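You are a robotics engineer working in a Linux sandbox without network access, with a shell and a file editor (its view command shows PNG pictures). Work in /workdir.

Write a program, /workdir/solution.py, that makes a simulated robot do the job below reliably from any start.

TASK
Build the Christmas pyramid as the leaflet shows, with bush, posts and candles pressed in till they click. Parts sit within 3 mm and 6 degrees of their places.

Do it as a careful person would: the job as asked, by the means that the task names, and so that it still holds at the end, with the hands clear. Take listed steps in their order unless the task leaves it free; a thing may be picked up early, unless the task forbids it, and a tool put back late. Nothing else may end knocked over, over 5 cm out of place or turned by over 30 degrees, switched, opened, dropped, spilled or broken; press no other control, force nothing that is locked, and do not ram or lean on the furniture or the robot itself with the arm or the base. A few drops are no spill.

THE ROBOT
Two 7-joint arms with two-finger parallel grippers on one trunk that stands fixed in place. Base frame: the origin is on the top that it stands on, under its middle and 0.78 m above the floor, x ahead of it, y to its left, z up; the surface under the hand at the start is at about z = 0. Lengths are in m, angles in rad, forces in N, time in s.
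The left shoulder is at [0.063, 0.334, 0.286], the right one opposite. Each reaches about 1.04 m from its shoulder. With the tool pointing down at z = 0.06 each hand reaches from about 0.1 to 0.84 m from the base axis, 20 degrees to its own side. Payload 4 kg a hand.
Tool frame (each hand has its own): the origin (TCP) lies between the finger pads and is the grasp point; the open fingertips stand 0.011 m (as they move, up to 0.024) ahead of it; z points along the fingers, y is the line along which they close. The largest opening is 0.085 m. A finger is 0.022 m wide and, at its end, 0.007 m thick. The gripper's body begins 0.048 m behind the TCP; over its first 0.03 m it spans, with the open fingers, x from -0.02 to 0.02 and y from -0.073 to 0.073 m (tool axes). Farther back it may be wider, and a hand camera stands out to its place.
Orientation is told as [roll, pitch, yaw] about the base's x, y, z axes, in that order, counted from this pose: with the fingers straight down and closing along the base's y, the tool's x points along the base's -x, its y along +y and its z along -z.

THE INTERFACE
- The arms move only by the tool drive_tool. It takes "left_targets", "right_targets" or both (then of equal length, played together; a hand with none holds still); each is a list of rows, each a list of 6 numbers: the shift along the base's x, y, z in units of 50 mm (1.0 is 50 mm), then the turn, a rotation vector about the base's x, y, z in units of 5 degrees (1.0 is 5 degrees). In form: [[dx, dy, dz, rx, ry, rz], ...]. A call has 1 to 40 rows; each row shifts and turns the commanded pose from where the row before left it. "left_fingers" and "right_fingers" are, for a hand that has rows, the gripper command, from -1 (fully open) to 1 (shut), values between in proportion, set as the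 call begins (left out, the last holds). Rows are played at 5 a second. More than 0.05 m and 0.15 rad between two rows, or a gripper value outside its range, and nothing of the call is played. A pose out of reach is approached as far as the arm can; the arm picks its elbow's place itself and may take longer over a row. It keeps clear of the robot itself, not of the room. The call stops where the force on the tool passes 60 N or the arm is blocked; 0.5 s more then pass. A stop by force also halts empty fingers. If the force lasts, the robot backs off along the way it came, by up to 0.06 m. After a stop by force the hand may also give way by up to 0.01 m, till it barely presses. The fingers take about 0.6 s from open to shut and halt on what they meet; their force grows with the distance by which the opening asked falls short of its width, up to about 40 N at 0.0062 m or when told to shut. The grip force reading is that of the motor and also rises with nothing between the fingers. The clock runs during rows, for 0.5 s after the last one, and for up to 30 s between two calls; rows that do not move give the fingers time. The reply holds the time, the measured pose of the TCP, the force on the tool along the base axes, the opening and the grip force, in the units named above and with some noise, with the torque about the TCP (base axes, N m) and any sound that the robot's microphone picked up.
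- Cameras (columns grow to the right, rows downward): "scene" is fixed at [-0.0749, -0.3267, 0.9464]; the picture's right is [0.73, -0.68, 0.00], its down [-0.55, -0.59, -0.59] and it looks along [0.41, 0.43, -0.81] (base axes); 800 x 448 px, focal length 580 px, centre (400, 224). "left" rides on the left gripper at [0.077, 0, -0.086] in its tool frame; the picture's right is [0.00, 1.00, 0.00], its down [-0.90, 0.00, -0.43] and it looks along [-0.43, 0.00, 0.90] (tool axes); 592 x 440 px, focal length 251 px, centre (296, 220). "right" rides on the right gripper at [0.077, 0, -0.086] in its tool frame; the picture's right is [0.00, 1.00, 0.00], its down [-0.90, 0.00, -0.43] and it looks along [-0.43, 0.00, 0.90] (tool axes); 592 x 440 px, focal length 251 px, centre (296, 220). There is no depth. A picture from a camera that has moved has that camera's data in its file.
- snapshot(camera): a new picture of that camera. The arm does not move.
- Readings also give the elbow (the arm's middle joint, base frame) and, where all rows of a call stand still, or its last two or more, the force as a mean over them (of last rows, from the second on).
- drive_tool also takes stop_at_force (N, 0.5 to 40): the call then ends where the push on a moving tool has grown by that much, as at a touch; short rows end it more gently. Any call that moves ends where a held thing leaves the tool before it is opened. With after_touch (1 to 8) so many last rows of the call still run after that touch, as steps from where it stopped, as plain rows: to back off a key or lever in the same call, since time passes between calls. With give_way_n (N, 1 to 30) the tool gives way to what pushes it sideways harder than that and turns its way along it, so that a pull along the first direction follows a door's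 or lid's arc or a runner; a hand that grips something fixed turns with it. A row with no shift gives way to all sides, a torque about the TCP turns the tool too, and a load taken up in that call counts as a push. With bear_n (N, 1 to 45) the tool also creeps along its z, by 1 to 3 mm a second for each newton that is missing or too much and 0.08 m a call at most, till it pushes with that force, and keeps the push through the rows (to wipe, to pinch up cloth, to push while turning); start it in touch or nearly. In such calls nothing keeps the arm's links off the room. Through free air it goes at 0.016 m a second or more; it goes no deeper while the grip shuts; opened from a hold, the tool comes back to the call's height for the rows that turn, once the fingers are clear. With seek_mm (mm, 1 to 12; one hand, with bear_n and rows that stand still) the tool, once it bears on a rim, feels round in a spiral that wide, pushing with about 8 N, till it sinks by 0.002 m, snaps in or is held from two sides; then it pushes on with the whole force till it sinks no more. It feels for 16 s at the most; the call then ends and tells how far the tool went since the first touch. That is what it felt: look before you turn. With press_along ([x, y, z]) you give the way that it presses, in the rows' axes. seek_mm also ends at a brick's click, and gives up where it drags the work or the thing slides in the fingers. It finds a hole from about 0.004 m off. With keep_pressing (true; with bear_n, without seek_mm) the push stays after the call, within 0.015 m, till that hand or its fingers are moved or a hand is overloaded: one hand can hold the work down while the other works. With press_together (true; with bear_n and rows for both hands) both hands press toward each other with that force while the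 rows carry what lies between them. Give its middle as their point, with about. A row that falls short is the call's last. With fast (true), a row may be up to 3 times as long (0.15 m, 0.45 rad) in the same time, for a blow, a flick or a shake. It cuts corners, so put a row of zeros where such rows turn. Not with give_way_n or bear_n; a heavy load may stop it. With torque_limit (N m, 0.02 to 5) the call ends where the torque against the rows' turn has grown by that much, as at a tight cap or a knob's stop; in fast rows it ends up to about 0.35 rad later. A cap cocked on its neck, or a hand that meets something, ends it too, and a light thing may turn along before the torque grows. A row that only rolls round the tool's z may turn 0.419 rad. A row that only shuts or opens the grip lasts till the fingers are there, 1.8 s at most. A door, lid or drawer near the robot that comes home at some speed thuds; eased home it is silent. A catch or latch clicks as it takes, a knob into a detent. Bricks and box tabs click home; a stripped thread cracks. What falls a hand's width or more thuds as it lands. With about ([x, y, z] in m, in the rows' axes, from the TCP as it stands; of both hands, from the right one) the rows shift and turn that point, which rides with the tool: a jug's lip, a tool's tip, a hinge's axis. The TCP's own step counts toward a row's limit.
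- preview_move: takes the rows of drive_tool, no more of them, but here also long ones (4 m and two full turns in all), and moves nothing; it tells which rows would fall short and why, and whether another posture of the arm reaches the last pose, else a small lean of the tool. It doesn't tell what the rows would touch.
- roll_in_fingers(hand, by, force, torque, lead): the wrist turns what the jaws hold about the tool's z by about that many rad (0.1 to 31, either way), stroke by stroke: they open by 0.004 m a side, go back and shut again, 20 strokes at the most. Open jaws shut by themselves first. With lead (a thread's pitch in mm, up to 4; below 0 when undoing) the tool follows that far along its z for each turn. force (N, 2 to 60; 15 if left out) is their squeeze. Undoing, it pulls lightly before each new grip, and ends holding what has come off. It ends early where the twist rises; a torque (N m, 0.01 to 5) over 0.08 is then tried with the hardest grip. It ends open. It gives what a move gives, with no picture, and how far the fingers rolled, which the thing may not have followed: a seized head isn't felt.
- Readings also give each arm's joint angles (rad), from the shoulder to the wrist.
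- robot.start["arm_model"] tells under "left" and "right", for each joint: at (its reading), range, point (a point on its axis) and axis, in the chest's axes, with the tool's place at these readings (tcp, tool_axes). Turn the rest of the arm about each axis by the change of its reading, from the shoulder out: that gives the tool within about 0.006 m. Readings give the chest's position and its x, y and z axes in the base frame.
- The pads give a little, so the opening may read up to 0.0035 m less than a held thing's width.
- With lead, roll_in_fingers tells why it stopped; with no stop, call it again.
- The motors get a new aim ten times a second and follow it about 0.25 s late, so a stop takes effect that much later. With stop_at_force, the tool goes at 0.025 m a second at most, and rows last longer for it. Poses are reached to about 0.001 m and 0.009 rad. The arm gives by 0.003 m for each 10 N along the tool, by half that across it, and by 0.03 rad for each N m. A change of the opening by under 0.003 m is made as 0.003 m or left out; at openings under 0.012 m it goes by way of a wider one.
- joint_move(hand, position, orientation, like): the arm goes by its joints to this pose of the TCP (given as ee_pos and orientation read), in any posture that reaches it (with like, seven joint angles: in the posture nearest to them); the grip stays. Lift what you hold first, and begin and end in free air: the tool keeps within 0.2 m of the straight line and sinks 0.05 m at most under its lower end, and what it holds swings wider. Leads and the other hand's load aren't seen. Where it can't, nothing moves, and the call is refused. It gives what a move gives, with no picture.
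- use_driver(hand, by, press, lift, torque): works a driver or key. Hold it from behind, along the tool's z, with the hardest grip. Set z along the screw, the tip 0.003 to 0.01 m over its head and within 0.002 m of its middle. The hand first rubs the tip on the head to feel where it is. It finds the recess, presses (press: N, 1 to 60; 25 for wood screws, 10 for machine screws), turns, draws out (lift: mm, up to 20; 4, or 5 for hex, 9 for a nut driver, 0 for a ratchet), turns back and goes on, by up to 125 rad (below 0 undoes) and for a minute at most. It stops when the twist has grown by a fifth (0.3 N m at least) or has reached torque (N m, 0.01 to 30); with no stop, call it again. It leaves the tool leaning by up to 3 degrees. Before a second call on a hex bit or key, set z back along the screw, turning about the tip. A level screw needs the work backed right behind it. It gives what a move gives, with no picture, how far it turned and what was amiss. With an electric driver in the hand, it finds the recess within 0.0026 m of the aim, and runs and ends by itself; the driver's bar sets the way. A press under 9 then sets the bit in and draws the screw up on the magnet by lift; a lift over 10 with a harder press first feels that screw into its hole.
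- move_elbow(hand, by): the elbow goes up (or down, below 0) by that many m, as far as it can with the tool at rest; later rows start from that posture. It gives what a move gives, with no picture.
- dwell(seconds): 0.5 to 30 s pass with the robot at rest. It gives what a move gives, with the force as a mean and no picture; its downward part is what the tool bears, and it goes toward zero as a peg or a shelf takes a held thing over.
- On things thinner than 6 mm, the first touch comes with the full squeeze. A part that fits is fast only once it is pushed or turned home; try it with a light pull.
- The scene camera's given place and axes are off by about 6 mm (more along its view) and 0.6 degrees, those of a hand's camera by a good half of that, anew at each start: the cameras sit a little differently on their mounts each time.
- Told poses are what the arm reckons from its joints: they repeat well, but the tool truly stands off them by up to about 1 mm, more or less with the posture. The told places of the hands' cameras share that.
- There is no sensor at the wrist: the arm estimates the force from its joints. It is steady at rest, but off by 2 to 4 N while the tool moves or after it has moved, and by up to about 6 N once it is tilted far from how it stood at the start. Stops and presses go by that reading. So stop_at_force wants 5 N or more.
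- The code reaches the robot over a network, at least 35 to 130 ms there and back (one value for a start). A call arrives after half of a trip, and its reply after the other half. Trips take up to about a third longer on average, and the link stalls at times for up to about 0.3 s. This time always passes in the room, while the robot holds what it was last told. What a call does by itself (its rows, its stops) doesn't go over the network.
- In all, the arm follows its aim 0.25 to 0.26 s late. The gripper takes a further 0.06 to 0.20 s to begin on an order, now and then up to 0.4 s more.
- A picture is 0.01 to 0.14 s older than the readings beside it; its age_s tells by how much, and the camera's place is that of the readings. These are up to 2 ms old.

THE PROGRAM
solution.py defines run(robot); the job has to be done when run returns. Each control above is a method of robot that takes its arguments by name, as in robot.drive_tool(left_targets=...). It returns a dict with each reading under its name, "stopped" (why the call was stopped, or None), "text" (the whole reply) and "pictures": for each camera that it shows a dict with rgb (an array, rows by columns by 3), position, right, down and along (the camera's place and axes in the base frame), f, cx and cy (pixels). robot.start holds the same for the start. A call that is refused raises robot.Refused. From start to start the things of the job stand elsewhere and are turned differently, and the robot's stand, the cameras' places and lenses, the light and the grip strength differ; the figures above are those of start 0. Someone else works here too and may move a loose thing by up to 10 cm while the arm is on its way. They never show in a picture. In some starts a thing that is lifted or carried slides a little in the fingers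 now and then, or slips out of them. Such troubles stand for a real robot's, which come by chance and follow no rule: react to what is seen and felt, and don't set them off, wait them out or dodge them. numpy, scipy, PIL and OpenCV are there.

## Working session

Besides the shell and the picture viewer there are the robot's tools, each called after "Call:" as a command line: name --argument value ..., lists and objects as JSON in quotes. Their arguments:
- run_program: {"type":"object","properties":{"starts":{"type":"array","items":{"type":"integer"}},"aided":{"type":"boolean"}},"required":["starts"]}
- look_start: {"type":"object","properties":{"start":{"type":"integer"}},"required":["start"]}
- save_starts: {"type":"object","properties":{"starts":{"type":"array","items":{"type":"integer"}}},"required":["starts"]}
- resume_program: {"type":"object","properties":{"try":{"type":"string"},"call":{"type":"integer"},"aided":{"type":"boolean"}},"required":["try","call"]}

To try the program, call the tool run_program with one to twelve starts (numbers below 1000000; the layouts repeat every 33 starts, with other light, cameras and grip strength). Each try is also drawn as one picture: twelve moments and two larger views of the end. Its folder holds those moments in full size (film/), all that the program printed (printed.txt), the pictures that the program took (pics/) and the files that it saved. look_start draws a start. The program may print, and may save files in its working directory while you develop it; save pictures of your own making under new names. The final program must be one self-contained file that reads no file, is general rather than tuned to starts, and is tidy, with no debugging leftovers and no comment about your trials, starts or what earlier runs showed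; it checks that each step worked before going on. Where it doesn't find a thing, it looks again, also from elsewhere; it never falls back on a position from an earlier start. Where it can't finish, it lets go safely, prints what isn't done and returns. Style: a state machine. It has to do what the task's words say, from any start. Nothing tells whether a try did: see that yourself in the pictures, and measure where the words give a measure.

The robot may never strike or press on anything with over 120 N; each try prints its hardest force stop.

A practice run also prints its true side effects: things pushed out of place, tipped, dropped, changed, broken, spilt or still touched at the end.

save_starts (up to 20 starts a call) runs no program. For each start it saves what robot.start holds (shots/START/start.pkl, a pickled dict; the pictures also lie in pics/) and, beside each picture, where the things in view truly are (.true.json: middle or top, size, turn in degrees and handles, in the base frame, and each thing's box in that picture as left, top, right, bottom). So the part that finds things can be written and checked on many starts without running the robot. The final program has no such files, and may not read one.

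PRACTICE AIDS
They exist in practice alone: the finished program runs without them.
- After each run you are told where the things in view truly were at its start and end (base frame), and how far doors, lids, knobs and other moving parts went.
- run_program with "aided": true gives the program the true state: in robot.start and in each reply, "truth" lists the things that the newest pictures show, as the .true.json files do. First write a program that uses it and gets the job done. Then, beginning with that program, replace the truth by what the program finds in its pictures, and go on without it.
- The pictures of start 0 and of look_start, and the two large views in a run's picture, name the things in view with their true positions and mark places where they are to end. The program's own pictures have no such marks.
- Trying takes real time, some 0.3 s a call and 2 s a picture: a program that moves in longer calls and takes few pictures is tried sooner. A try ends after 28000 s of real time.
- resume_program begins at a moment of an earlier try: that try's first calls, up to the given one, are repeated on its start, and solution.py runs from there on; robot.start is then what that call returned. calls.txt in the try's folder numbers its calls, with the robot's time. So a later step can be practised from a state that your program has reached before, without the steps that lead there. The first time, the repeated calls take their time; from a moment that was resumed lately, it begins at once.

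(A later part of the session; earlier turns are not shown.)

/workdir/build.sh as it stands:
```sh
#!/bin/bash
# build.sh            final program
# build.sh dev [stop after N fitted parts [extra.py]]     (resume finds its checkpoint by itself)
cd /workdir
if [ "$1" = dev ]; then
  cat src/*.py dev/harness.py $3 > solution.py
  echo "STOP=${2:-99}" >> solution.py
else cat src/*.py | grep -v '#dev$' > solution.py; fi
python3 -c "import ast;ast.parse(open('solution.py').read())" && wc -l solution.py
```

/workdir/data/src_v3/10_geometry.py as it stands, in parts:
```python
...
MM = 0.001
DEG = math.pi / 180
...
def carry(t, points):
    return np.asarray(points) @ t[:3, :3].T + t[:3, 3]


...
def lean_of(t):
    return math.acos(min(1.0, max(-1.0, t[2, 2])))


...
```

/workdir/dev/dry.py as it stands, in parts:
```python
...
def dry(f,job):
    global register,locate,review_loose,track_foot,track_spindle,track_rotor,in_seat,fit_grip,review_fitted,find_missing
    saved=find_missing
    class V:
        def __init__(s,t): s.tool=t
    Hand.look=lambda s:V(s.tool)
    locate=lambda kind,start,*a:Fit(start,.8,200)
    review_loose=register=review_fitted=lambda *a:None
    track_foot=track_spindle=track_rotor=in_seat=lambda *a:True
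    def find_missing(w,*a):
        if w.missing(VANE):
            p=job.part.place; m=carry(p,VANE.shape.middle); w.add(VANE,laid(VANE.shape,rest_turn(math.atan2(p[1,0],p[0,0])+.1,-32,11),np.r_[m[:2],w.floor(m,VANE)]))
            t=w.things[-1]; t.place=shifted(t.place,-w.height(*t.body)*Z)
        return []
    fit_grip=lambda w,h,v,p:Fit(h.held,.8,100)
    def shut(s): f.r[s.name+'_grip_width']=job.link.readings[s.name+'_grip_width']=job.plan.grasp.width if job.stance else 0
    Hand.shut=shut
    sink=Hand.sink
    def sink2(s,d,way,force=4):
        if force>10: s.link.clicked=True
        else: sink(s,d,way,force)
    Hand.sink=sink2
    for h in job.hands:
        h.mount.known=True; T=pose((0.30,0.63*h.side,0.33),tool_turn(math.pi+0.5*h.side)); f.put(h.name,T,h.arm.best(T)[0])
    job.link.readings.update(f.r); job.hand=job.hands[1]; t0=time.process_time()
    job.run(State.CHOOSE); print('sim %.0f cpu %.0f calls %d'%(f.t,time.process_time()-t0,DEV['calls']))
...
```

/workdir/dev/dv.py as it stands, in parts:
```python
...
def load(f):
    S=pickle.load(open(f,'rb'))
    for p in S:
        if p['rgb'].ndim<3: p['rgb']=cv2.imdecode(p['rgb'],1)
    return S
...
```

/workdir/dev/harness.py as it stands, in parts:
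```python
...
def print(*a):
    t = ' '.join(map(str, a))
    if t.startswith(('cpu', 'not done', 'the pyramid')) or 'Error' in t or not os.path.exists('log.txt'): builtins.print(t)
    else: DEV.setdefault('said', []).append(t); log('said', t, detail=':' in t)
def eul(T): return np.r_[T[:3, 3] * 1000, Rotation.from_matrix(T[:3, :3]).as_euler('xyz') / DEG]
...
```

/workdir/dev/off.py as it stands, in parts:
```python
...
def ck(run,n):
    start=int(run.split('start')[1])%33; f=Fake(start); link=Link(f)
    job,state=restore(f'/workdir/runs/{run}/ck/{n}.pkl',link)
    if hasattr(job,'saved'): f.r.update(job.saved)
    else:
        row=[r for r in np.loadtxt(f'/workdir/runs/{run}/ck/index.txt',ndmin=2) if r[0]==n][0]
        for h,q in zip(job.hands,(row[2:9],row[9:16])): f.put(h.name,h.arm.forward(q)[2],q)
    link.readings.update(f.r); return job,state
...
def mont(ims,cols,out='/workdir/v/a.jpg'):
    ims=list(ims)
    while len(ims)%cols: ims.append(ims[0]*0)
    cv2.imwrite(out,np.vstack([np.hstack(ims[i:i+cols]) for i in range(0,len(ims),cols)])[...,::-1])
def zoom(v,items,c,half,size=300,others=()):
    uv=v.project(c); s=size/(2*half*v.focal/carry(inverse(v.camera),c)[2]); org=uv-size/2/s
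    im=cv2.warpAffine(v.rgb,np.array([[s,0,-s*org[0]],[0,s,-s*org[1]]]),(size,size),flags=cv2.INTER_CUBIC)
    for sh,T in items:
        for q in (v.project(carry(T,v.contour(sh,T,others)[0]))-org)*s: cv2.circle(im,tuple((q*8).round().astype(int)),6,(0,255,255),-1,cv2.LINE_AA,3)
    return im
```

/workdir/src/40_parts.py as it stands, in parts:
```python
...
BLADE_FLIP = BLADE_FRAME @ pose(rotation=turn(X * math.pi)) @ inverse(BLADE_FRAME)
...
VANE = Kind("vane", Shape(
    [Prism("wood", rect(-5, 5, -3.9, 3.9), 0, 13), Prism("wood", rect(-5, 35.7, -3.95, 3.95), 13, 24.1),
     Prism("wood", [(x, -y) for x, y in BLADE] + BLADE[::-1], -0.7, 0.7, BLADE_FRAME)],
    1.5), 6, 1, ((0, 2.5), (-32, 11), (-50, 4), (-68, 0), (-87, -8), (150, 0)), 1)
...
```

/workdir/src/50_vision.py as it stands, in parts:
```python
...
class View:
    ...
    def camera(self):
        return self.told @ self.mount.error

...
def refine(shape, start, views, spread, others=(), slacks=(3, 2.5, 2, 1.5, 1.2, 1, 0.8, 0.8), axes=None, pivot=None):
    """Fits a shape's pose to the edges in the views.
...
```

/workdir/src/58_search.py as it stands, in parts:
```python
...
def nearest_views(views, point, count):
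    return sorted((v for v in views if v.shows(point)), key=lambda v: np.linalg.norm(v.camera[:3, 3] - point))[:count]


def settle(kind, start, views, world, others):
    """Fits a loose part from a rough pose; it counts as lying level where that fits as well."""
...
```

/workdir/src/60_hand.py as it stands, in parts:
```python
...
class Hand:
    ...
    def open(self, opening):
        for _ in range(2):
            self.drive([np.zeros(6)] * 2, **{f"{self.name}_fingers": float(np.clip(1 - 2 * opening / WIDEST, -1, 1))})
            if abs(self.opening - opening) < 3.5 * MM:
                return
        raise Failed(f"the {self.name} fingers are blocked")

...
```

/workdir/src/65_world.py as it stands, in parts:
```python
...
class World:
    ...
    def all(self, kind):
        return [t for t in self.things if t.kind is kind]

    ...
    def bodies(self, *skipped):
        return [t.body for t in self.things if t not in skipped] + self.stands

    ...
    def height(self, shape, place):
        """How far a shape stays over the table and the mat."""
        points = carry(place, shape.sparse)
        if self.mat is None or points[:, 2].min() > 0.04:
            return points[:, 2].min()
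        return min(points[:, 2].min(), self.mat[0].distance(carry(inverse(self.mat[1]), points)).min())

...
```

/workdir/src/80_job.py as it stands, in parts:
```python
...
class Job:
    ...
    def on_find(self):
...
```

```bash
cd /workdir; sed -n 291,540p src/80_job.py; cat dev/harness.py dev/drops.py dev/off.py
```

```text
        self.part = next((t for t in world.fitted(kind) if STEPS[kind].clicks and not t.fast), None)
        if self.part:
            return State.PRESS
        loose = world.loose(kind)
        if not loose:
            return State.SURVEY if self.searches <= MOST_SEARCHES else State.FINISH
        for vane in filter(lies_on_edge, loose if kind is VANE and self.flattenings < MOST_FLATTENINGS else ()):
            self.part, self.plan = vane, self.planner.poke(vane, blade_edges(vane)[1] + 8 * MM * Z, (0, 20, 35), self.hand)
            if self.plan:
                return State.FLATTEN
        in_the_way = [t for t in loose if np.linalg.norm(level(t.middle - world.first(FOOT).middle)) < 0.11]
        self.plan = self.planner.next_move(in_the_way[:1] or loose, self.hand)
        if not self.plan:
            self.spot = loose[self.searches % len(loose)].middle
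            self.searches += 1
            print(f"no way to take a {kind.name} to its place")
            return State.SEARCH if self.searches <= MOST_SEARCHES else State.FINISH
        self.part, self.tries = self.plan.take.site.thing, 0
        p = self.plan; log('PLAN', kind.name, p.hand.name, 'seat', p.put.site.seat, 'cost', p.take.cost, p.put.cost, 'grasp', tooleul(p.grasp.tool), 'take', tooleul(p.take.tool), round(p.take.opening * 1000), 'put', tooleul(p.put.tool), round(p.put.opening * 1000))  #dev
        return State.APPROACH

    def on_flatten(self):
        self.flattenings += 1
        self.poise()
        hand, (low, high) = self.hand, blade_edges(self.part)
        width, outward = math.dist(low, high), unit(level(high - low))
        angles = np.linspace(math.asin((high - low)[2] / width), 3.5 * MM / width, 14)
        arc = [low + width * (math.cos(angle) * outward + math.sin(angle) * Z) - 2 * MM * outward for angle in angles]
        log('FLATTEN', hand.name, tooleul(hand.tool), eul(self.part.place), truth_of(self.link, self.part))  #dev
        self.spot = self.part.middle
        self.world.remove(self.part)
        hand.follow([shifted(hand.tool, point - self.plan.grasp.point) for point in arc])
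        hand.step(BACK * Z)
        return State.SEARCH

    def on_approach(self):
        world, take, part = self.world, self.plan.take, self.part
        self.use(self.plan.hand)
        self.hand.open(take.opening)
        point, place, views = carry(take.place, self.plan.grasp.point), take.place, []
        for side_view in (True, False):
            hover = shifted(place @ self.plan.grasp.tool, BACK * take.away)
            if side_view:
                views = self.look_from(viewpoints(world, self.hand, hover, point, [part], 1))
            else:
                go(world, self.hand, hover)
                views.append(self.hand.look())
            if not views:
                continue
            fit = locate(part.kind, place, views, world, occluders(world, part))
            log('close', fit.score, fit.count, 'moved', eul(inverse(take.place) @ fit.place), truth_of(self.link, Thing(part.kind, fit.place)), detail=fit.score > 0.55)  #dev
            show('close', views[-1], [(part.kind.shape, fit.place)], occluders(world, part))  #dev
            if fit.score < (0.3 if side_view else 0.38):
                self.spot = part.middle
                self.mirages.append((part.kind, part.place))
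                world.remove(part)
                raise Failed(f"the {part.kind.name} is not where it was")
            if fit.score > 0.5 or not side_view:
                part.place = place = fit.place if part.kind.folds else spun_like(fit.place, take.place)
        near = [t for t in world.things if not t.parent and t.kind is not FOOT and t is not part and math.dist(t.middle, point) < 0.08]
        review_loose(world, near, views)
        if not np.less(gap(place @ self.plan.grasp.tool, take.tool), (5 * MM, 7 * DEG)).all():
            log('replanning', gap(place @ self.plan.grasp.tool, take.tool))  #dev
            self.planner.failures.append((self.hand, take.tool))
            return State.CHOOSE
        return State.GRASP

    def on_grasp(self):
        hand, part, grasp = self.hand, self.part, self.plan.grasp
        tool = part.place @ grasp.tool
        lack = 1 * MM - self.world.height(jaws_shape(half_mm(grasp.width)), tool)
        self.reach_in(self.plan.take, shifted(tool, max(0.0, lack) * Z))
        off = inverse(tool) @ hand.tool
        hand.shut()
        log('grasped', hand.opening * 1000, 'of', grasp.width * 1000, eul(off), hand.reading('wrist_force'), detail=True)  #dev
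        if abs(hand.opening - grasp.width + 0.5 * MM) > 3.5 * MM:
            raise Failed(f"the fingers missed the {part.kind.name}")
        hand.grip = inverse(grasp.tool @ pose(off[:3, 3] * (1, 0, 1), turn(rotvec(off) * Y)))
        hand.load, self.stance = part, None
        hand.step(self.world.way_out(part) * Z, speed=0.06)
        return State.SET_DOWN if self.plan.put.site.seat is None else State.ALIGN

    def on_align(self):
        world, hand, kind = self.world, self.hand, self.part.kind
        step = STEPS[kind]

        def above(height):
            return self.goal() @ pose((step.depth + height) * Z) @ inverse(hand.grip)

        hosts = world.all(step.parent) + world.all(BUSH) + world.all(SPINDLE) * (kind in THREADED)
        tools = viewpoints(world, hand, above(HOVER), carry(self.goal(), step.depth * Z), hosts, 1 + (self.tries > 0))
        views = self.look_from(tools) or self.look_from([above(HOVER + 0.04)])
        if views and not track_foot(world, views):
            views += self.look_from(ring(world, hand, world.first(FOOT).middle, 0.4)[::3])
            track_foot(world, views)
        if self.off_plan():
            return self.replan()
        go(world, hand, above(HOVER))
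        views.append(hand.look())
        if not track_foot(world, views):
            raise Failed("the foot is not seen")
        if self.off_plan():
            return self.replan()
        self.call_onlooker()
        side = self.side_view()
        if not self.track_host(views + side):
            raise Failed(f"the {kind.name}'s seat is not seen")
        fit = fit_grip(world, hand, views[-1:] + side, self.plan.grasp.point)
        for v in views[-1:] + side: show('grip', v, [(kind.shape, fit.place)], occluders(world, self.part))  #dev
        if not side: log('UNWATCHED', fit.score)  #dev
        if fit.score < 0.35:
            raise Failed(f"the {kind.name} is not seen in the fingers")
        hand.grip = inverse(hand.tool) @ fit.place
        self.part.place = fit.place
        return self.replan() if self.off_plan() else State.INSERT

    def on_insert(self):
        hand, kind, goal = self.hand, self.part.kind, self.goal()
        step, axis, self.link.clicked = STEPS[kind], goal[:3, 2], False
        if kind in (TURNTABLE, BEAM):
            self.thread(goal)
        if kind is not TURNTABLE:
            self.steer(goal @ pose((0.018 if kind is BEAM else step.depth + 3 * MM) * Z))
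        way = goal[:3, 3] - 1.5 * MM * axis - hand.held[:3, 3]
        self.work_in(way if kind is TURNTABLE else way @ axis * axis, 1.5 * MM + min(0.45 * step.depth, 5 * MM))
        if step.clicks and not self.link.clicked:
            hand.sink(-axis, 0.02, force=28 if hand.tool[2, 2] < -0.95 else 16)
            log('  pressed', self.link.clicked, (hand.held[:3, 3] - goal[:3, 3]) * 1000, detail=self.link.clicked)  #dev
        return State.RELEASE

    def on_set_down(self):
        hand, put = self.hand, self.plan.put
        go(self.world, hand, shifted(put.place, 0.025 * Z) @ inverse(hand.grip))
        hand.move(shifted(put.place, 0.015 * Z) @ inverse(hand.grip), 0.05, stop_at_force=12)
        hand.sink(-Z, 0.016, force=3)
        self.part.place, self.stance = put.place, put
        self.let_go()
        return State.CHOOSE

    def on_release(self):
        self.count_as_fitted()
        self.plan.put.tool, self.stance = inverse(self.part.parent.place) @ self.hand.tool, self.plan.put
        self.searches, self.squarings, self.inspected = 0, 0, False
        self.let_go()
        self.part.fast &= self.link.clicked
        return State.CHECK

    def on_check(self):
        world, part = self.world, self.part
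        views = [self.hand.look(), *self.side_view()]
        for again in (False, True):
            if again:
                views += self.look_from(viewpoints(world, self.hand, self.hand.tool, part.middle, [part], 2))
            if part.parent.kind in THREADED:
                track_rotor(world, part.parent, views)
            if in_seat(world, part, views) or part.fast:
                log('FITTED', part.kind.name, part.seat, truth_of(self.link, part), 'askew', self.askew() / DEG)  #dev
                return State.SQUARE if abs(self.askew()) > 3 * DEG and self.squarings < 2 else State.CHOOSE
        part.doubted, self.spot = True, part.middle
        raise Failed(f"the {part.kind.name} is not seen in its seat")

    def on_press(self):
        part = self.part
        top = carry(part.place, part.kind.shape.skin[:, 2].max() * Z)
        self.plan = self.planner.poke(part, top + 6 * MM * Z, (0,), self.hand)
        if self.plan:
            self.poise()
            self.link.clicked = False
            self.hand.sink(-Z, 0.034, force=46)
            log('  top press', self.link.clicked, (self.hand.tool[:3, 3] - self.plan.take.tool[:3, 3]) * 1000)  #dev
            part.fast = self.link.clicked
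            self.hand.move(shifted(self.plan.take.tool, 0.03 * Z))
        if not part.fast:
            part.parent = part.seat = None
            raise Failed(f"the {part.kind.name} did not click")
        part.place = STEPS[part.kind].resting(part.parent, part.seat)
        return State.CHOOSE

    def on_square(self):
        world, hand, rotor, put = self.world, self.hand, self.part.parent, self.plan.put
        self.squarings += 1
        angle, centre, tool = -self.askew(), rotor.place[:3, 3], rotor.place @ put.tool
        turns = [np.r_[0, 0, 0, angle * share * Z] for share in np.linspace(0, 1, 2 + int(abs(angle) / (2.5 * DEG)))]
        tools, shape = [nudge(tool, by, centre) for by in turns], hand_shape(half_mm(put.opening))
        fixed = [t.body for t in world.things if t is not rotor and t.parent is not rotor]
        log('SQUARE', angle / DEG)  #dev
        if any(hand.arm.nearest(t, hand.joints) is None or nearness(shape, t, fixed) < 2 * MM
               or world.zone_room(carry(t, shape.sparse)).min() < 0 for t in tools):
            return State.CHOOSE
        go(world, hand, shifted(tool, BACK * put.away))
        self.reach_in(put, tool)
        hand.shut()
        hand.follow(tools[1:])
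        world.shift(rotor, nudge(rotor.place, turns[-1], centre))
        self.let_go()
        return State.CHECK

    def on_recover(self):
        world, hand, failed = self.world, self.hand, self.mishaps[-1]
        if not world.mat:
            return State.FINISH if self.quitting or self.surveys > MOST_SEARCHES else State.SURVEY
        if hand.has_lost_load:
            hand.load, self.spot = None, level(self.part.middle)
            if failed is State.INSERT:
                self.count_as_fitted()
                self.part.doubted = True
            else:
                world.remove(self.part)
            hand.step(BACK * Z, speed=0.06)
        if hand.load:
            self.tries += 1
            if self.tries > 1:
                self.planner.failures.append((hand, self.plan.put.tool))
            if world.room(hand, hand.tool) < 0.012:
                hand.step(world.way_out(self.part) * Z, speed=0.05)
            return self.replan(self.tries < 4 and not self.quitting)
        if self.stance:
            self.let_go()
        elif world.room(hand, hand.tool) < 1 * MM:
            hand.step(0.03 * Z, speed=0.05)
        if failed in (State.APPROACH, State.GRASP) and self.spot is None:
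            self.planner.failures.append((self.plan.hand, self.plan.take.tool))
        return State.CHOOSE if self.spot is None or self.quitting else State.SEARCH

    def on_finish(self):
        hand, undone = self.hand, self.undone()
        try:
            if hand.load and not hand.has_lost_load:
                hand.sink(-Z, self.world.height(*hand.load.body), force=3)
                hand.load = None
                hand.open(hand.opening + 0.012)
                hand.step(BACK * Z, speed=0.06)
            hand.load = None
            self.park(hand)
            self.park(hand.other)
        except Failed as trouble:
            print(f"finish: {trouble}")
        print("not done: " + ", ".join(kind.name for kind in undone) if undone else "the pyramid is built")
        return State.END


def run(robot):
    Job(robot).run()


# ======== development harness
import glob, os, pickle, time, traceback
np.set_printoptions(precision=2, suppress=True, linewidth=250)
DEV = dict(calls=0, t=0, pics=0, t0=time.time())
def fmt(a):
    if isinstance(a, (float, np.floating)): return '%.2f' % a
    if isinstance(a, np.ndarray): return '[' + ' '.join(('%.2f' if abs(a).max() < 3 else '%.1f') % x for x in a.ravel()) + ']'
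    if isinstance(a, (list, tuple)): return '(' + ' '.join(map(fmt, a)) + ')'
    return str(a)
def log(*a, detail=False):
    with open('log.txt', 'a') as f: f.write('%d/%d %s' % (DEV['calls'], DEV['t'], '~' * bool(detail)) + ' '.join(map(fmt, a)) + '\n')
import builtins
def print(*a):
    t = ' '.join(map(str, a))
    if t.startswith(('cpu', 'not done', 'the pyramid')) or 'Error' in t or not os.path.exists('log.txt'): builtins.print(t)
    else: DEV.setdefault('said', []).append(t); log('said', t, detail=':' in t)
def eul(T): return np.r_[T[:3, 3] * 1000, Rotation.from_matrix(T[:3, :3]).as_euler('xyz') / DEG]
def tooleul(T): return np.r_[T[:3, 3] * 1000, Rotation.from_matrix(T[:3, :3] @ DOWN).as_euler('xyz') / DEG].round().astype(int).tolist()
def show(tag, v, items, others=(), c=None, size=360):
    sh, T = items[-1]; half = max(0.035, min(sh.radius * 1.15, 0.09)) if c is None else 0.045
    c = carry(T, sh.middle) if c is None else c
    uv = v.project(c); s = size / (2 * half * v.focal / max(0.03, carry(inverse(v.camera), c)[2])); org = uv - size / 2 / s
    im = cv2.warpAffine(v.rgb, np.array([[s, 0, -s * org[0]], [0, s, -s * org[1]]]), (size, size), flags=cv2.INTER_CUBIC)
    for sh, T in items:
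        for q in (v.project(carry(T, v.contour(sh, T, [o for o in others if o[0] is not sh or o[1] is not T])[0])) - org) * s:
            if 0 < q.min() and q.max() < size: cv2.circle(im, tuple((q * 8).round().astype(int)), 6, (0, 255, 255), -1, cv2.LINE_AA, 3)
    DEV['pics'] += 1; name = '%04d_%03d_%s' % (DEV['calls'], DEV['pics'] % 1000, tag)
    cv2.putText(im, name, (3, 12), 0, 0.45, (255, 255, 0), 1)
    os.makedirs('o', exist_ok=True); cv2.imwrite('o/' + name + '.jpg', im[..., ::-1])
def truth_of(link, thing):
    T = [t for t in link.readings.get('truth') or [] if thing.kind.name in t['name']]
    if not T or thing.kind.name == 'vane holder': return ''
    t = min(T, key=lambda t: np.linalg.norm(thing.middle - t['centre']))
    return ('truth', (t['centre'] - thing.middle) * 1000, t['yaw'], t['tilt'])
def named():
    d = {k: v for k, v in globals().items() if isinstance(v, Kind)}
    d.update({k + '.shape': v.shape for k, v in list(d.items())})
    d.update({'stand ' + k.name: v for k, v in STANDS.items()})
    d.update({'step%d' % i: s for i, s in enumerate(STEPS.values())})
    d.update({k: v for k, v in globals().items() if isinstance(v, type) and v.__module__ == Kind.__module__})
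    d.update({'State.' + s.name: s for s in State})
    return d
def checkpoint(job, state):
    if state.name not in ('CHOOSE', 'INSERT', 'ALIGN', 'FIND', 'RECOVER') or DEV.get('last') == DEV['calls']: return
    DEV['last'] = DEV['calls']
    ids = {id(v): k for k, v in named().items()}; ids[id(job.link)] = 'link'
    class P(pickle.Pickler):
        def persistent_id(s, o): return ids.get(id(o))
        def reducer_override(s, o):
            if id(type(o)) in ids and not isinstance(o, (type, enum.Enum)): return object.__new__, (type(o),), o.__dict__
            return NotImplemented
    os.makedirs('ck', exist_ok=True); views = job.views
    with open('ck/%d.pkl' % DEV['calls'], 'wb') as f: job.saved = {k: v for k, v in job.link.readings.items() if k != 'pictures'}; P(f).dump((job, state))
    r = job.link.readings
    with open('ck/index.txt', 'a') as f: f.write(' '.join(map(str, [DEV['calls'], r['t'], *r['left_joint angles'], *r['right_joint angles']])) + '\n')
    log('--', state.name, 'cpu %.0f real %.0f' % (time.process_time(), time.time() - DEV['t0']), detail=True)
    if state.name == 'CHOOSE' and sum(bool(t.parent) for t in job.world.things) >= STOP: raise Stop()
class Stop(BaseException): pass
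def restore(path, link):
    d = named(); d['link'] = link
    class U(pickle.Unpickler):
        def persistent_load(s, k): return d.get(k, Link)
    return U(open(path, 'rb')).load()
_call = Link.call
def call(self, control, **a):
    try: r = _call(self, control, **a)
    except Failed as e: log('REFUSED', e); raise
    DEV['calls'] += 1; DEV['t'] = self.readings['t']
    if r.get('stopped') or r.get('heard'): log('  !', control, r.get('stopped'), r.get('heard'), detail=not r.get('stopped') and r.get('heard') == 'snap')
    return r
Link.call = call
def run(robot):
    try:
        if robot.start['t'] > 0:
            r = robot.start; key = np.r_[r['t'], r['left_joint angles'], r['right_joint angles']]
            found = [(np.abs((row[1:] - key) * np.r_[0.01, np.ones(14)]).sum(), os.path.dirname(f), int(row[0])) for f in glob.glob('/workdir/runs/*/ck/index.txt') for row in np.loadtxt(f, ndmin=2)]
            d, folder, n = min(found); log('resume', d * 1000, folder, n)
            link = Link(robot); job, state = restore('%s/%d.pkl' % (folder, n), link); DEV['calls'] = n
            if 'experiment' in globals(): return experiment(job, state)
            job.run(state)
        else: Job(robot).run()
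    except Stop: pass
    except Exception:
        log(traceback.format_exc()); print(traceback.format_exc()[-300:])
    print('cpu %.0f real %.0f' % (time.process_time(), time.time() - DEV['t0']))

# practice only: let parts fall on the way, to try the recovery
import random
DROP = dict(p=0.3, done=set(), armed=None, rng=random.Random(), kinds=None)
def let_fall(hand):
    part = hand.load; DROP['armed'] = None
    log('DROP', part.kind.name, eul(hand.held))
    hand.link.call('drive_tool', **{hand.name + '_targets': [[0] * 6] * 3, hand.name + '_fingers': 1 - 2 * (hand.opening + 0.012) / WIDEST})
    hand.shut()
_mj = Hand.move_joints
def move_joints(self, goal, joints, splits=2):
    if self.load and DROP['armed'] is self.load and splits == 2:
        share = DROP['rng'].random() ** 1.5 * 0.95
        if share > 0.08:
            q = self.joints + share * (joints - self.joints); _mj(self, self.arm.forward(q)[2], q, 1)
        let_fall(self)
    return _mj(self, goal, joints, splits)
Hand.move_joints = move_joints
_grasp = Job.on_grasp
def on_grasp(self):
    state = _grasp(self); k = self.part.kind.name; n = sum(bool(t.parent) for t in self.world.things)
    if n not in DROP['done'] and DROP['rng'].random() < DROP['p'] * (1.5 if self.part.kind.count == 1 else 1): DROP['armed'] = self.part
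    DROP['done'].add(n)
    return state
Job.on_grasp = on_grasp
# offline: load the dev build and a checkpoint.  from dev.off import *
import sys,os
sys.argv=sys.argv
exec(compile(open('/workdir/solution.py').read(),'solution.py','exec'))
exec(open('/workdir/dev/fake.py').read())
def log(*a,detail=False): print(' '.join(map(fmt,a)))
def ck(run,n):
    start=int(run.split('start')[1])%33; f=Fake(start); link=Link(f)
    job,state=restore(f'/workdir/runs/{run}/ck/{n}.pkl',link)
    if hasattr(job,'saved'): f.r.update(job.saved)
    else:
        row=[r for r in np.loadtxt(f'/workdir/runs/{run}/ck/index.txt',ndmin=2) if r[0]==n][0]
        for h,q in zip(job.hands,(row[2:9],row[9:16])): f.put(h.name,h.arm.forward(q)[2],q)
    link.readings.update(f.r); return job,state
import json
def pic(run,name):
    p=json.load(open(f'/workdir/runs/{run}/pics/{name}.json')); p['rgb']=cv2.imread(f'/workdir/runs/{run}/pics/{name}.png')[...,::-1].copy(); return p
def mont(ims,cols,out='/workdir/v/a.jpg'):
    ims=list(ims)
    while len(ims)%cols: ims.append(ims[0]*0)
    cv2.imwrite(out,np.vstack([np.hstack(ims[i:i+cols]) for i in range(0,len(ims),cols)])[...,::-1])
def zoom(v,items,c,half,size=300,others=()):
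    uv=v.project(c); s=size/(2*half*v.focal/carry(inverse(v.camera),c)[2]); org=uv-size/2/s
    im=cv2.warpAffine(v.rgb,np.array([[s,0,-s*org[0]],[0,s,-s*org[1]]]),(size,size),flags=cv2.INTER_CUBIC)
    for sh,T in items:
        for q in (v.project(carry(T,v.contour(sh,T,others)[0]))-org)*s: cv2.circle(im,tuple((q*8).round().astype(int)),6,(0,255,255),-1,cv2.LINE_AA,3)
    return im
```

```bash
cd /workdir; cat v/t13.py; cat dev/sub.py; cat dev/fake.py; cat lg.sh; ls runs | tail -12; du -sh runs; df -h . | tail -1
```

```text
exec(open('/workdir/dev/off.py').read())
job,st=ck('019_start22',319); w=job.world
w.stands=[(next(r for r in STANDS.values() if r.solids[0].z1==s.solids[0].z1),p) for s,p in w.stands]
t=time.process_time(); job.on_find(); print(time.process_time()-t)
job,st=ck('019_start25',50); w=job.world
t=time.process_time(); job.on_find(); print(time.process_time()-t)
def sub(f,a,b,n=1):
    p='/workdir/src/'+f; s=open(p).read(); assert s.count(a)>=1,(f,a); assert n==0 or s.count(a)==n,(f,a,s.count(a)); open(p,'w').write(s.replace(a,b))
def cut(f,a,b,new):
    "replace from the start of a up to (not including) b"
    p='/workdir/src/'+f; s=open(p).read(); i=s.index(a); j=len(s) if b is None else s.index(b,i); open(p,'w').write(s[:i]+new+s[j:])
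import pickle
class Fake:
    """kinematic stand-in for the robot, for planner tests"""
    class Refused(Exception): pass
    def __init__(s,n=2):
        s.start=pickle.load(open(f'/workdir/shots/{n}/start.pkl','rb')); s.r=dict(s.start); s.t=0
        s.k={h:Kinematics(s.start['arm_model'][h],np.array(s.start['chest position'])) for h in HANDS}
    def put(s,h,T,q):
        s.r[h+'_ee_pos']=T[:3,3]; s.r[h+'_orientation']=Rotation.from_matrix(T[:3,:3]@DOWN).as_euler('xyz'); s.r[h+'_joint angles']=q; s.r['t']=s.t; s.r['stopped']=None
        return s.r
    def joint_move(s,hand,position,orientation,like):
        s.t+=.7+abs(np.array(like)-s.r[hand+'_joint angles']).max()/.35
        return s.put(hand,pose(position,Rotation.from_euler('xyz',orientation).as_matrix()@DOWN),np.array(like))
    def drive_tool(s,**a):
        h='left' if 'left_targets' in a else 'right'; d=np.sum(a[h+'_targets'],0); s.t+=.5+.2*len(a[h+'_targets'])
        T=pose(s.r[h+'_ee_pos']+d[:3]*.05,turn(d[3:]*5*DEG)@Rotation.from_euler('xyz',s.r[h+'_orientation']).as_matrix()@DOWN)
        if h+'_fingers' in a: s.r[h+'_grip_width']=.085*(1-a[h+'_fingers'])/2
        q=s.k[h].nearest(T,np.array(s.r[h+'_joint angles']))
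        return s.put(h,T,q if q is not None else s.r[h+'_joint angles'])
#!/bin/bash
# lg.sh run [from-call] [to-call] [all] : compact log ('all' = with detail lines)
uniq /workdir/runs/$1/log.txt | sed 's/stopped in row [0-9]* ([a-z]* hand): //; s/; the commanded pose.*//; s/ None//g; s/-0\.00/0/g; s/0\.00/0/g; s/-0\.0\([] ]\)/0\1/g; s/, / /g' | awk -F/ -v n=${2:-0} -v m=${3:-99999} '!(($1+0<n || $1+0>m) && $1 ~ /^[0-9]+$/)' | { if [ -n "$4" ]; then cat; else grep -v '^[0-9/]* ~'; fi; } | cut -c1-${W:-170}
018_start0
018_start12
018_start3
018_start7
019_start0
019_start12
019_start18
019_start2
019_start22
019_start25
019_start5
019_start7
3.3G	runs
/dev/vda        252G  4.8G   77G   6% /
```

```bash
cd /workdir; sed -i 's/    review_loose=register=review_fitted=lambda \*a:None/    register=review_fitted=lambda *a:None; review_loose=lambda *a:[]/' dev/dry.py; ./build.sh dev; cat > v/t14.py <<'E'
exec(open('/workdir/dev/off.py').read())
job,st=ck('019_start25',50); w=job.world; V=job.views
job.on_find()
ims=[]
for t in w.all(VANE):
    if lean_of(t.place)>0.3:
        near=nearest_views(V,t.middle,4); oth=w.bodies(t)
        a=settle(VANE,t.place,near,w,oth); b=settle(VANE,t.place@BLADE_FLIP,near,w,oth)
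        print(a.score,a.count,eul(a.place),b.score,b.count,eul(b.place),[np.linalg.norm(v.camera[:3,3]-t.middle).round(2) for v in near])
        c=carry(t.place,(0.02,0,0.015))
        for f in (None,a,b):
            for v in near[:3]: ims.append(zoom(v,[(VANE.shape,f.place)] if f else [],c,0.04,200,oth))
mont(ims,9)
E
time python3 v/t14.py | tail -8 | cut -c1-250
```

```text
2466 solution.py
found candle (0.69 0.67 0.66 0.64 0.22) ((336 -308 7 0 0 -7) (336 -243 8 0 0 -15) (336 -374 7 0 0 3) (336 -439 8 0 0 -7))
found spruce (0.61 0.58 0.52) ((250 -464 7 0 0 -3) (379 -240 8 0 0 0) (430 -257 9 0 0 -1))
found vane (0.73 0.67 0.62 0.62 0.58 0.57 0.28) ((206 149 14 1 4 0) (316 420 23 134 4 -66) (365 213 7 -6 2 1) (216 391 28 148 1 -120) (143 218 2 -29 -3 -13) (364 148 11 -4 5 0))
found bush (0.67) ((342 71 11 3 1 -2))
found vane holder (0.55 0.53 0.52 0.42 0.30 0.26 0.22) 
0.6463733027208098 875.4676147520588 [315.94 419.69  25.25 134.01   4.5  -65.69] 0.5584766803882616 850.023832788831 [291.04 411.58   3.66 -47.53   6.86 -67.26] [np.float64(0.41), np.float64(0.42), np.float64(0.43), np.float64(0.48)]
0.6134476307574895 767.9937568709761 [ 216.02  390.78   28.29  147.95    1.   -120.06] 0.505213692947927 749.6478705337823 [ 203.41  400.41    3.92  -32.68    5.21 -122.61] [np.float64(0.44), np.float64(0.47), np.float64(0.48), np.float64(0.59)]
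0.5818843922959371 714.1804930982989 [143.14 218.     2.13 -29.03  -3.51 -13.  ] 0.5086713921673743 748.4442416259092 [144.8  236.    34.72 149.53  -3.89 -12.01] [np.float64(0.41), np.float64(0.47), np.float64(0.48), np.float64(0.5)]
real	0m51.089s
user	0m43.298s
sys	0m7.855s
```

View /workdir/v/a.jpg

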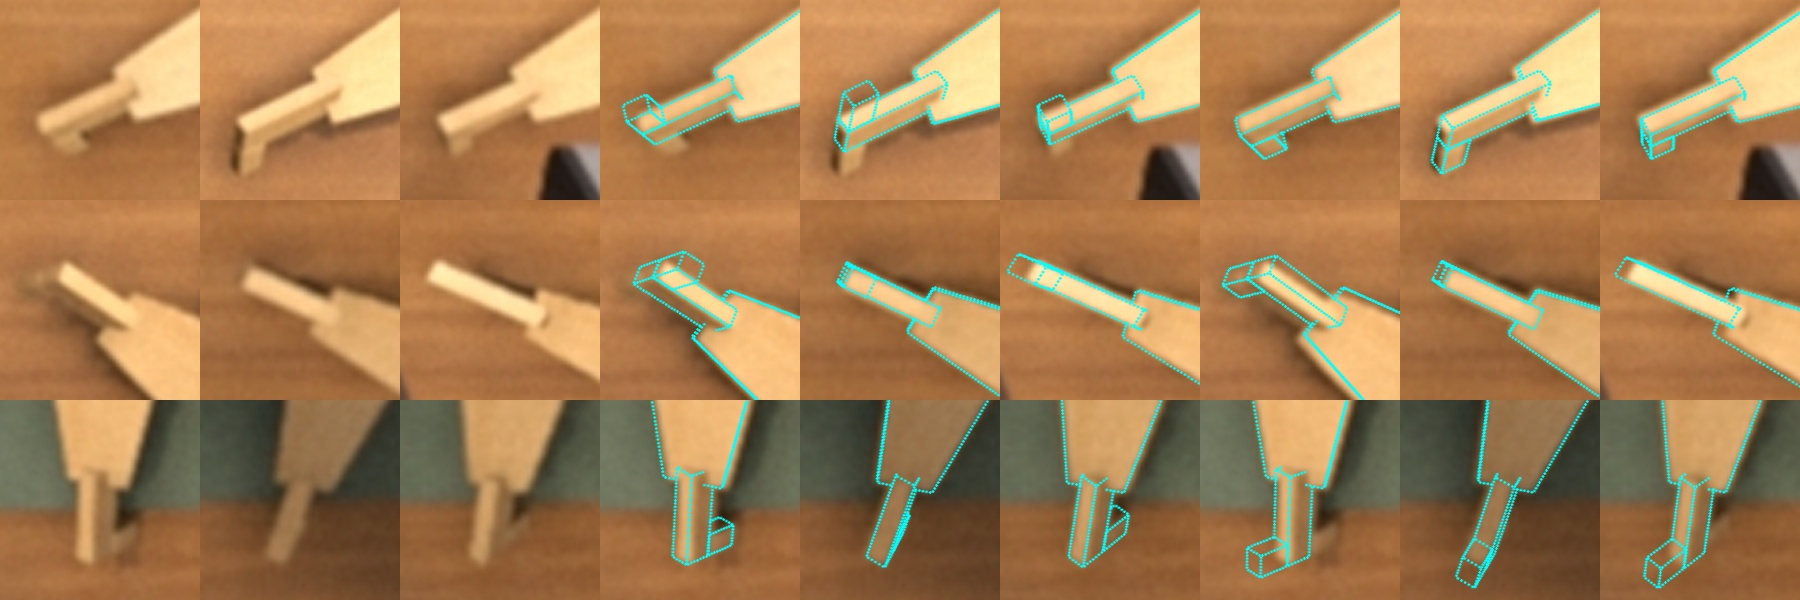

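```bash
cd /workdir; python3 - <<'E'
import json,glob
import numpy as np
for s in range(33):
    T={}
    for f in glob.glob(f'shots/{s}/pics/*.true.json'):
        d=json.load(open(f)); d=d if isinstance(d,list) else d.get('things',d)
        for t in d:
            if 'vane' in t['name'] and 'hold' not in t['name']: T[t['name']]=t
    print(s,len(T),[(round(t['tilt']),round(t['centre'][2]*1000)) for t in T.values() if t['tilt']>8])
E
```

```text
0 1 []
1 1 [(33, 7)]
2 1 []
3 1 [(33, 7)]
4 1 []
5 1 []
6 1 []
7 1 []
8 1 [(24, 12)]
9 1 []
10 1 []
11 1 []
12 1 []
13 1 [(33, 7)]
14 1 []
15 1 []
16 1 []
17 1 []
18 1 []
19 1 []
20 1 []
21 1 []
22 1 []
23 1 []
24 1 [(31, 11)]
25 1 []
26 1 []
27 1 []
28 1 []
29 1 [(33, 7)]
30 1 []
31 1 []
32 1 []
```

```bash
cd /workdir; cat > v/t15.py <<'E'
exec(open('/workdir/dev/off.py').read())
def log(*a,**k): pass
def show(*a,**k): pass
sl=(4, 3, 3, 2, 2, 1.5, 1.2, 1, 0.8)
for run in sys.argv[1:]:
    idx=np.loadtxt(f'/workdir/runs/{run}/ck/index.txt',ndmin=2)[:,0].astype(int)
    job,st=ck(run,[n for n in idx if n>5][0]); V=job.views; assert st.name=='FIND'
    j2,st=ck(run,[n for n in idx if n>5][1]); w=j2.world
    for t in w.all(VANE):
        near=nearest_views(V,t.middle,4); oth=w.bodies(t); P=t.place if t.place[2,2]>0 else t.place@BLADE_FLIP
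        a=refine(VANE.shape,P,near,[6*MM]*3+[12*DEG]*3,oth,sl); b=refine(VANE.shape,a.place@BLADE_FLIP,near,[6*MM]*3+[12*DEG]*3,oth,sl)
        print(run,'%.3f %.3f'%(a.score,b.score),eul(a.place).round(),'h %.1f'%(w.height(VANE.shape,a.place)*1000),'%.2f'%np.linalg.norm(near[0].camera[:3,3]-t.middle))
E
python3 v/t15.py 019_start{25,18,22,2,0}
```

```text
019_start25 0.744 0.679 [206. 149.  14.   1.   5.   0.] h 5.0 0.37
019_start25 0.741 0.671 [290. 411.  -2. -47.   4. -67.] h -5.2 0.41
019_start25 0.513 0.475 [364. 212.  11.  -8.   5.   1.] h 1.1 0.39
019_start25 0.636 0.613 [ 199.  401.   -3.  -32.    2. -121.] h -5.3 0.44
019_start25 0.582 0.508 [143. 218.   2. -29.  -4. -13.] h -0.1 0.41
019_start25 0.605 0.519 [364. 149.  11.  -3.   5.   0.] h 1.4 0.38
019_start18 0.783 0.684 [366. 215.   7.  -3.   3.   0.] h -2.0 0.39
019_start18 0.711 0.665 [206. 215.   9.  -3.   4.   0.] h -0.3 0.39
019_start18 0.684 0.618 [245. 392.   2. -31.  10. -43.] h -1.0 0.42
019_start18 0.687 0.629 [455. 350.   2. -32.  10. 102.] h -0.6 0.39
019_start18 0.733 0.648 [365. 150.   9.  -2.   4.  -0.] h -0.4 0.38
019_start18 0.658 0.593 [134. 172.   0. -47.   4.  74.] h -3.1 0.44
019_start22 0.826 0.779 [202. 514.   1. -32.   4. -86.] h -1.6 0.40
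019_start22 0.785 0.739 [205. 314.   8.  -3.   3.   1.] h -1.3 0.43
019_start22 0.775 0.726 [ 505.  446.    1.  -32.    5. -162.] h -1.1 0.40
019_start22 0.809 0.717 [365. 315.   9.  -3.   4.   0.] h -0.9 0.38
019_start22 0.811 0.710 [365. 248.   9.  -3.   4.   0.] h -1.0 0.38
019_start22 0.707 0.623 [205. 249.   9.  -3.   3.   1.] h -0.6 0.41
019_start2 0.860 0.783 [206. 151.   9.   0.   3.  -0.] h -0.1 0.38
019_start2 0.829 0.767 [206. 216.  10.  -1.   3.   0.] h 0.4 0.40
019_start2 0.838 0.733 [ 336.  421.    2.  -56.   -3. -108.] h -1.9 0.41
019_start2 0.838 0.745 [366. 150.   9.  -1.   4.  -0.] h 0.0 0.38
019_start2 0.841 0.721 [366. 216.  10.  -1.   4.  -0.] h 0.5 0.39
019_start2 0.753 0.698 [ 259.  377.   -0.   -2.   -0. -122.] h -0.5 0.45
019_start0 0.832 0.784 [205. 351.   7.  -2.   3.   0.] h -2.6 0.43
019_start0 0.831 0.746 [476. 544.   1. -32.  10. -33.] h -2.3 0.40
019_start0 0.863 0.759 [365. 351.   7.  -2.   3.   0.] h -2.4 0.38
019_start0 0.831 0.722 [365. 417.   7.  -1.   3.   0.] h -2.4 0.39
019_start0 0.825 0.722 [126. 434.  -2. -23.   4.   8.] h -3.4 0.42
019_start0 0.828 0.723 [136. 584.  -1. -32.  10. -18.] h -3.8 0.40
```

```bash
cd /workdir; for r in 0 2 5 7 12 18 22 25; do W=200 ./lg.sh 019_start$r 0 50 | grep -E 'calibrated|skipped|foot \(' | sed "s/^/$r /"; done
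```

```text
0 11/27 foot (0.63 0.05)
0 25/53 calibrated left 7 [0.2 -3.6 -1.6 -0.3 0.2 -0.2] [361.1 120.6 8.2 0.1 -0.1 0.0] [0.01 -0.01 0] 0.77
0 50/94 calibrated right 7 [5.0 -1.8 2.1 -0.2 -0.3 0] [360.6 120.6 9.0 0.1 0 0] [-0.03 -0.03 0] 0.64
2 11/22 foot (0.73 0)
2 25/46 calibrated left 7 [-4.0 1.3 -1.2 -0.4 -0.1 -0.3] [361.4 -79.8 8.8 0.1 0 -0.1] [0 -0.02 0] 0.79
2 50/89 calibrated right 7 [1.9 1.1 3.0 -0.1 -0.3 -0.2] [360.8 -80.1 9.0 0.1 -0.1 -0.1] [0.02 0.01 0] 0.75
5 11/27 foot (0.73 0.15)
5 25/53 calibrated left 7 [-1.4 2.2 -3.3 0.1 0.4 -0.1] [359.1 119.6 9.2 0.1 0.0 0.4] [-0.03 0.01 0] 0.75
5 50/95 calibrated right 7 [1.7 -2.4 5.0 -0.1 -0.2 0.0] [359.5 119.7 9.0 0 0.1 0.1] [0.02 0 0] 0.81
7 11/25 foot (0.69)
7 25/49 calibrated left 7 [-1.6 -3.5 -1.3 0.0 0.2 0.3] [361.1 -79.4 9.1 0.0 0 0.1] [-0.04 -0.04 0] 0.72
7 50/92 calibrated right 7 [0.8 -2.1 -7.1 0.7 -0.2 -0.1] [360.5 -79.6 9.1 0.1 0 0.1] [-0.02 -0.02 0] 0.80
12 11/25 foot (0.76 0.11)
12 25/49 calibrated left 7 [-2.2 0.3 -4.1 -0.3 0 0.1] [360.6 -80.4 9.0 -0.1 0 0.0] [-0.04 -0.01 0] 0.79
12 50/92 calibrated right 7 [-1.2 -5.0 3.3 -0.2 0 -0.1] [360.4 -80.6 9.0 0.0 -0.1 -0.1] [0.02 0.03 0] 0.73
18 11/24 foot (0.66 0.09)
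18 25/47 calibrated left 7 [2.7 -1.4 7.7 -0.1 -0.4 -0.1] [361.4 -80.3 8.4 0.0 0 -0.2] [0 -0.03 0] 0.73
18 50/90 calibrated right 7 [3.4 -2.4 -2.0 -0.2 -0.2 -0.1] [360.0 -80.1 9.1 0.0 0 0.0] [-0.05 -0.03 0] 0.71
22 12/24 foot (0.70 0.15)
22 26/49 calibrated left 7 [-2.41 -0.77 2.18 -0.15 -0.10 -0.12] [360.7 19.4 8.8 0.1 -0.1 0.0] [-0.03 -0.03 0] 0.70
25 11/23 foot (0.56 0.11)
25 25/48 calibrated left 7 [3.3 5.0 0.9 0.0 0.1 0.2] [360.1 -80.7 9.0 -0.1 -0.2 -0.1] [0 0 0] 0.62
25 50/93 calibrated right 7 [2.4 0.6 -5.9 -0.2 -0.1 0.0] [360.1 -78.7 8.7 0.1 0 0] [-0.03 -0.01 0] 0.70
```

```bash
cd /workdir; W=190 ./lg.sh 019_start25 50 140 all | grep -E 'close|grip|seat|register|foot|in ' | head -30; python3 - <<'E'
import json,glob
for f in sorted(glob.glob('/workdir/runs/019_start25/pics/*.json'))[:30:3]:
    d=json.load(open(f)); print(f[-16:],{k:d[k] for k in d if k in('f','cx','cy','age_s')})
E
```

```text
50/93 ~foot 0.60 2776.23 [360.4 -79.2 8.8 0.1 0 0.1]
50/93 PLAN bush right seat 0 cost 0.06 1.75 grasp (0 0 35 0 0 0) take (343 69 46 1 2 -47) 36 put (360 -79 64 0 0 -60) 36
53/128 ~close 0.92 61.98 moved [-1.49 0.97 0.26 0.07 0.69 0.02] (truth [-0.09 -1.91 -2.13] -112.00 0)
55/130 ~close 0.78 164.37 moved [-0.6 0.2 -3.1 -1.5 -2.4 -0.8] (truth [0.14 -1.55 1.28] -112.00 0)
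62/139 ~foot 0.78 458.81 [360.4 -78.8 8.0 0.1 0 -0.1]
64/141 ~foot 0.74 934.94 [360.2 -78.8 7.7 0.1 0.0 -0.1]
66/146 ~register 0.55 488.74 [0.02 -2.12 0.81 0 -0.01 -0.01]
66/146 ~grip 0.67 101.67 [0.77 0.25 -0.30 0.25 -2.06 0] slid 0.67 [0.82 0.33 -0.32 0.48 -2.22 -0.01] was (truth [0.58 -0.86 0.78] -126.00 1) now ([0.42 -0.87 0.47])
74/155 ~  in 11.62 hop [0 0] left 3.62 off [0.53 0.16 2.12]
83/164 ~register 0.58 485.76 [0.24 -1.95 0.91 0 -0.01 -0.01]
83/164 ~seat? bush 0 True 0.79 127.74 [0.30 -0.96 1.16 -2.37 0.07 0] (truth [0.49 -0.70 1.62] -130 0)
94/183 PLAN spindle right seat 0 cost 0.07 0.02 grasp (0 0 129 0 0 0) take (471 -329 137 0 0 -66) 24 put (360 -79 160 0 0 -60) 24
98/190 ~close 0.62 138.57 moved [-0.16 -0.22 0.56 -0.31 0.26 -0.02] (truth [-1.19 -0.93 0.36] -90 0)
100/192 ~close 0.66 336.13 moved [0.1 -0.4 -0.1 -0.1 0.1 -7.9] (truth [-0.71 -0.72 1.07] -90 0)
108/204 ~foot 0.68 521.89 [360.1 -78.8 8.0 0.1 0.0 -0.1]
110/206 ~foot 0.70 1092.12 [360.1 -78.7 8.1 0.1 0.0 -0.1]
112/210 ~register 0.60 480.70 [-0.52 -2.26 0.22 0 -0.01 -0.01]
112/210 ~grip 0.62 321.74 [0.55 0.26 0.10 0.18 -0.23 0] slid 0.62 [0.57 0.27 0.05 0.19 -0.24 -0.01] was (truth [-0.42 -0.92 0.77] -84.00 0) now ([-0.34 -1.32 0.87])
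120/220 ~  in 24.62 hop [0 0] left 1.62 off [0.07 0.20 0.12]
124/224 ~register 0.60 484.44 [-0.47 -2.28 0.29 0 -0.01 -0.01]
124/224 ~seat? spindle 0 True 0.71 388.50 [0.07 0.11 0.57 -0.17 -0.02 0] (truth [-0.24 -1.52 0.32] -84.00 0)
124/224 PLAN turntable right seat 0 cost 0.77 1.83 grasp (-7 -12 36 0 -42 60) take (520 -428 42 -1 -36 -2) 36 put (367 -90 92 0 -42 120) 36
130/238 ~close 0.86 306.00 moved [0.33 0.30 0.07 -0.13 0.86 -0.02] (truth [-1.12 -0.92 0.95] -92.00 7)
132/240 ~close 0.85 756.50 moved [0.33 0.37 -0.06 -0.02 0.76 -0.02] (truth [-1.14 -0.96 1.09] -92.00 7)
139/260 ~foot 0.77 160.75 [359.7 -79.2 8.3 0.1 0.0 -0.3]
cs/000_left.json {'f': 250.6, 'cx': 296.0, 'cy': 220.0, 'age_s': 0.036}
cs/004_left.json {'f': 250.6, 'cx': 296.0, 'cy': 220.0, 'age_s': 0.043}
cs/012_left.json {'f': 250.6, 'cx': 296.0, 'cy': 220.0, 'age_s': 0.02}
cs/019_left.json {'f': 250.6, 'cx': 296.0, 'cy': 220.0, 'age_s': 0.022}
cs/027_left.json {'f': 250.6, 'cx': 296.0, 'cy': 220.0, 'age_s': 0.036}
s/036_right.json {'f': 250.6, 'cx': 296.0, 'cy': 220.0, 'age_s': 0.028}
s/044_right.json {'f': 250.6, 'cx': 296.0, 'cy': 220.0, 'age_s': 0.04}
s/051_right.json {'f': 250.6, 'cx': 296.0, 'cy': 220.0, 'age_s': 0.045}
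s/059_right.json {'f': 250.6, 'cx': 296.0, 'cy': 220.0, 'age_s': 0.034}
s/068_right.json {'f': 250.6, 'cx': 296.0, 'cy': 220.0, 'age_s': 0.05}
```

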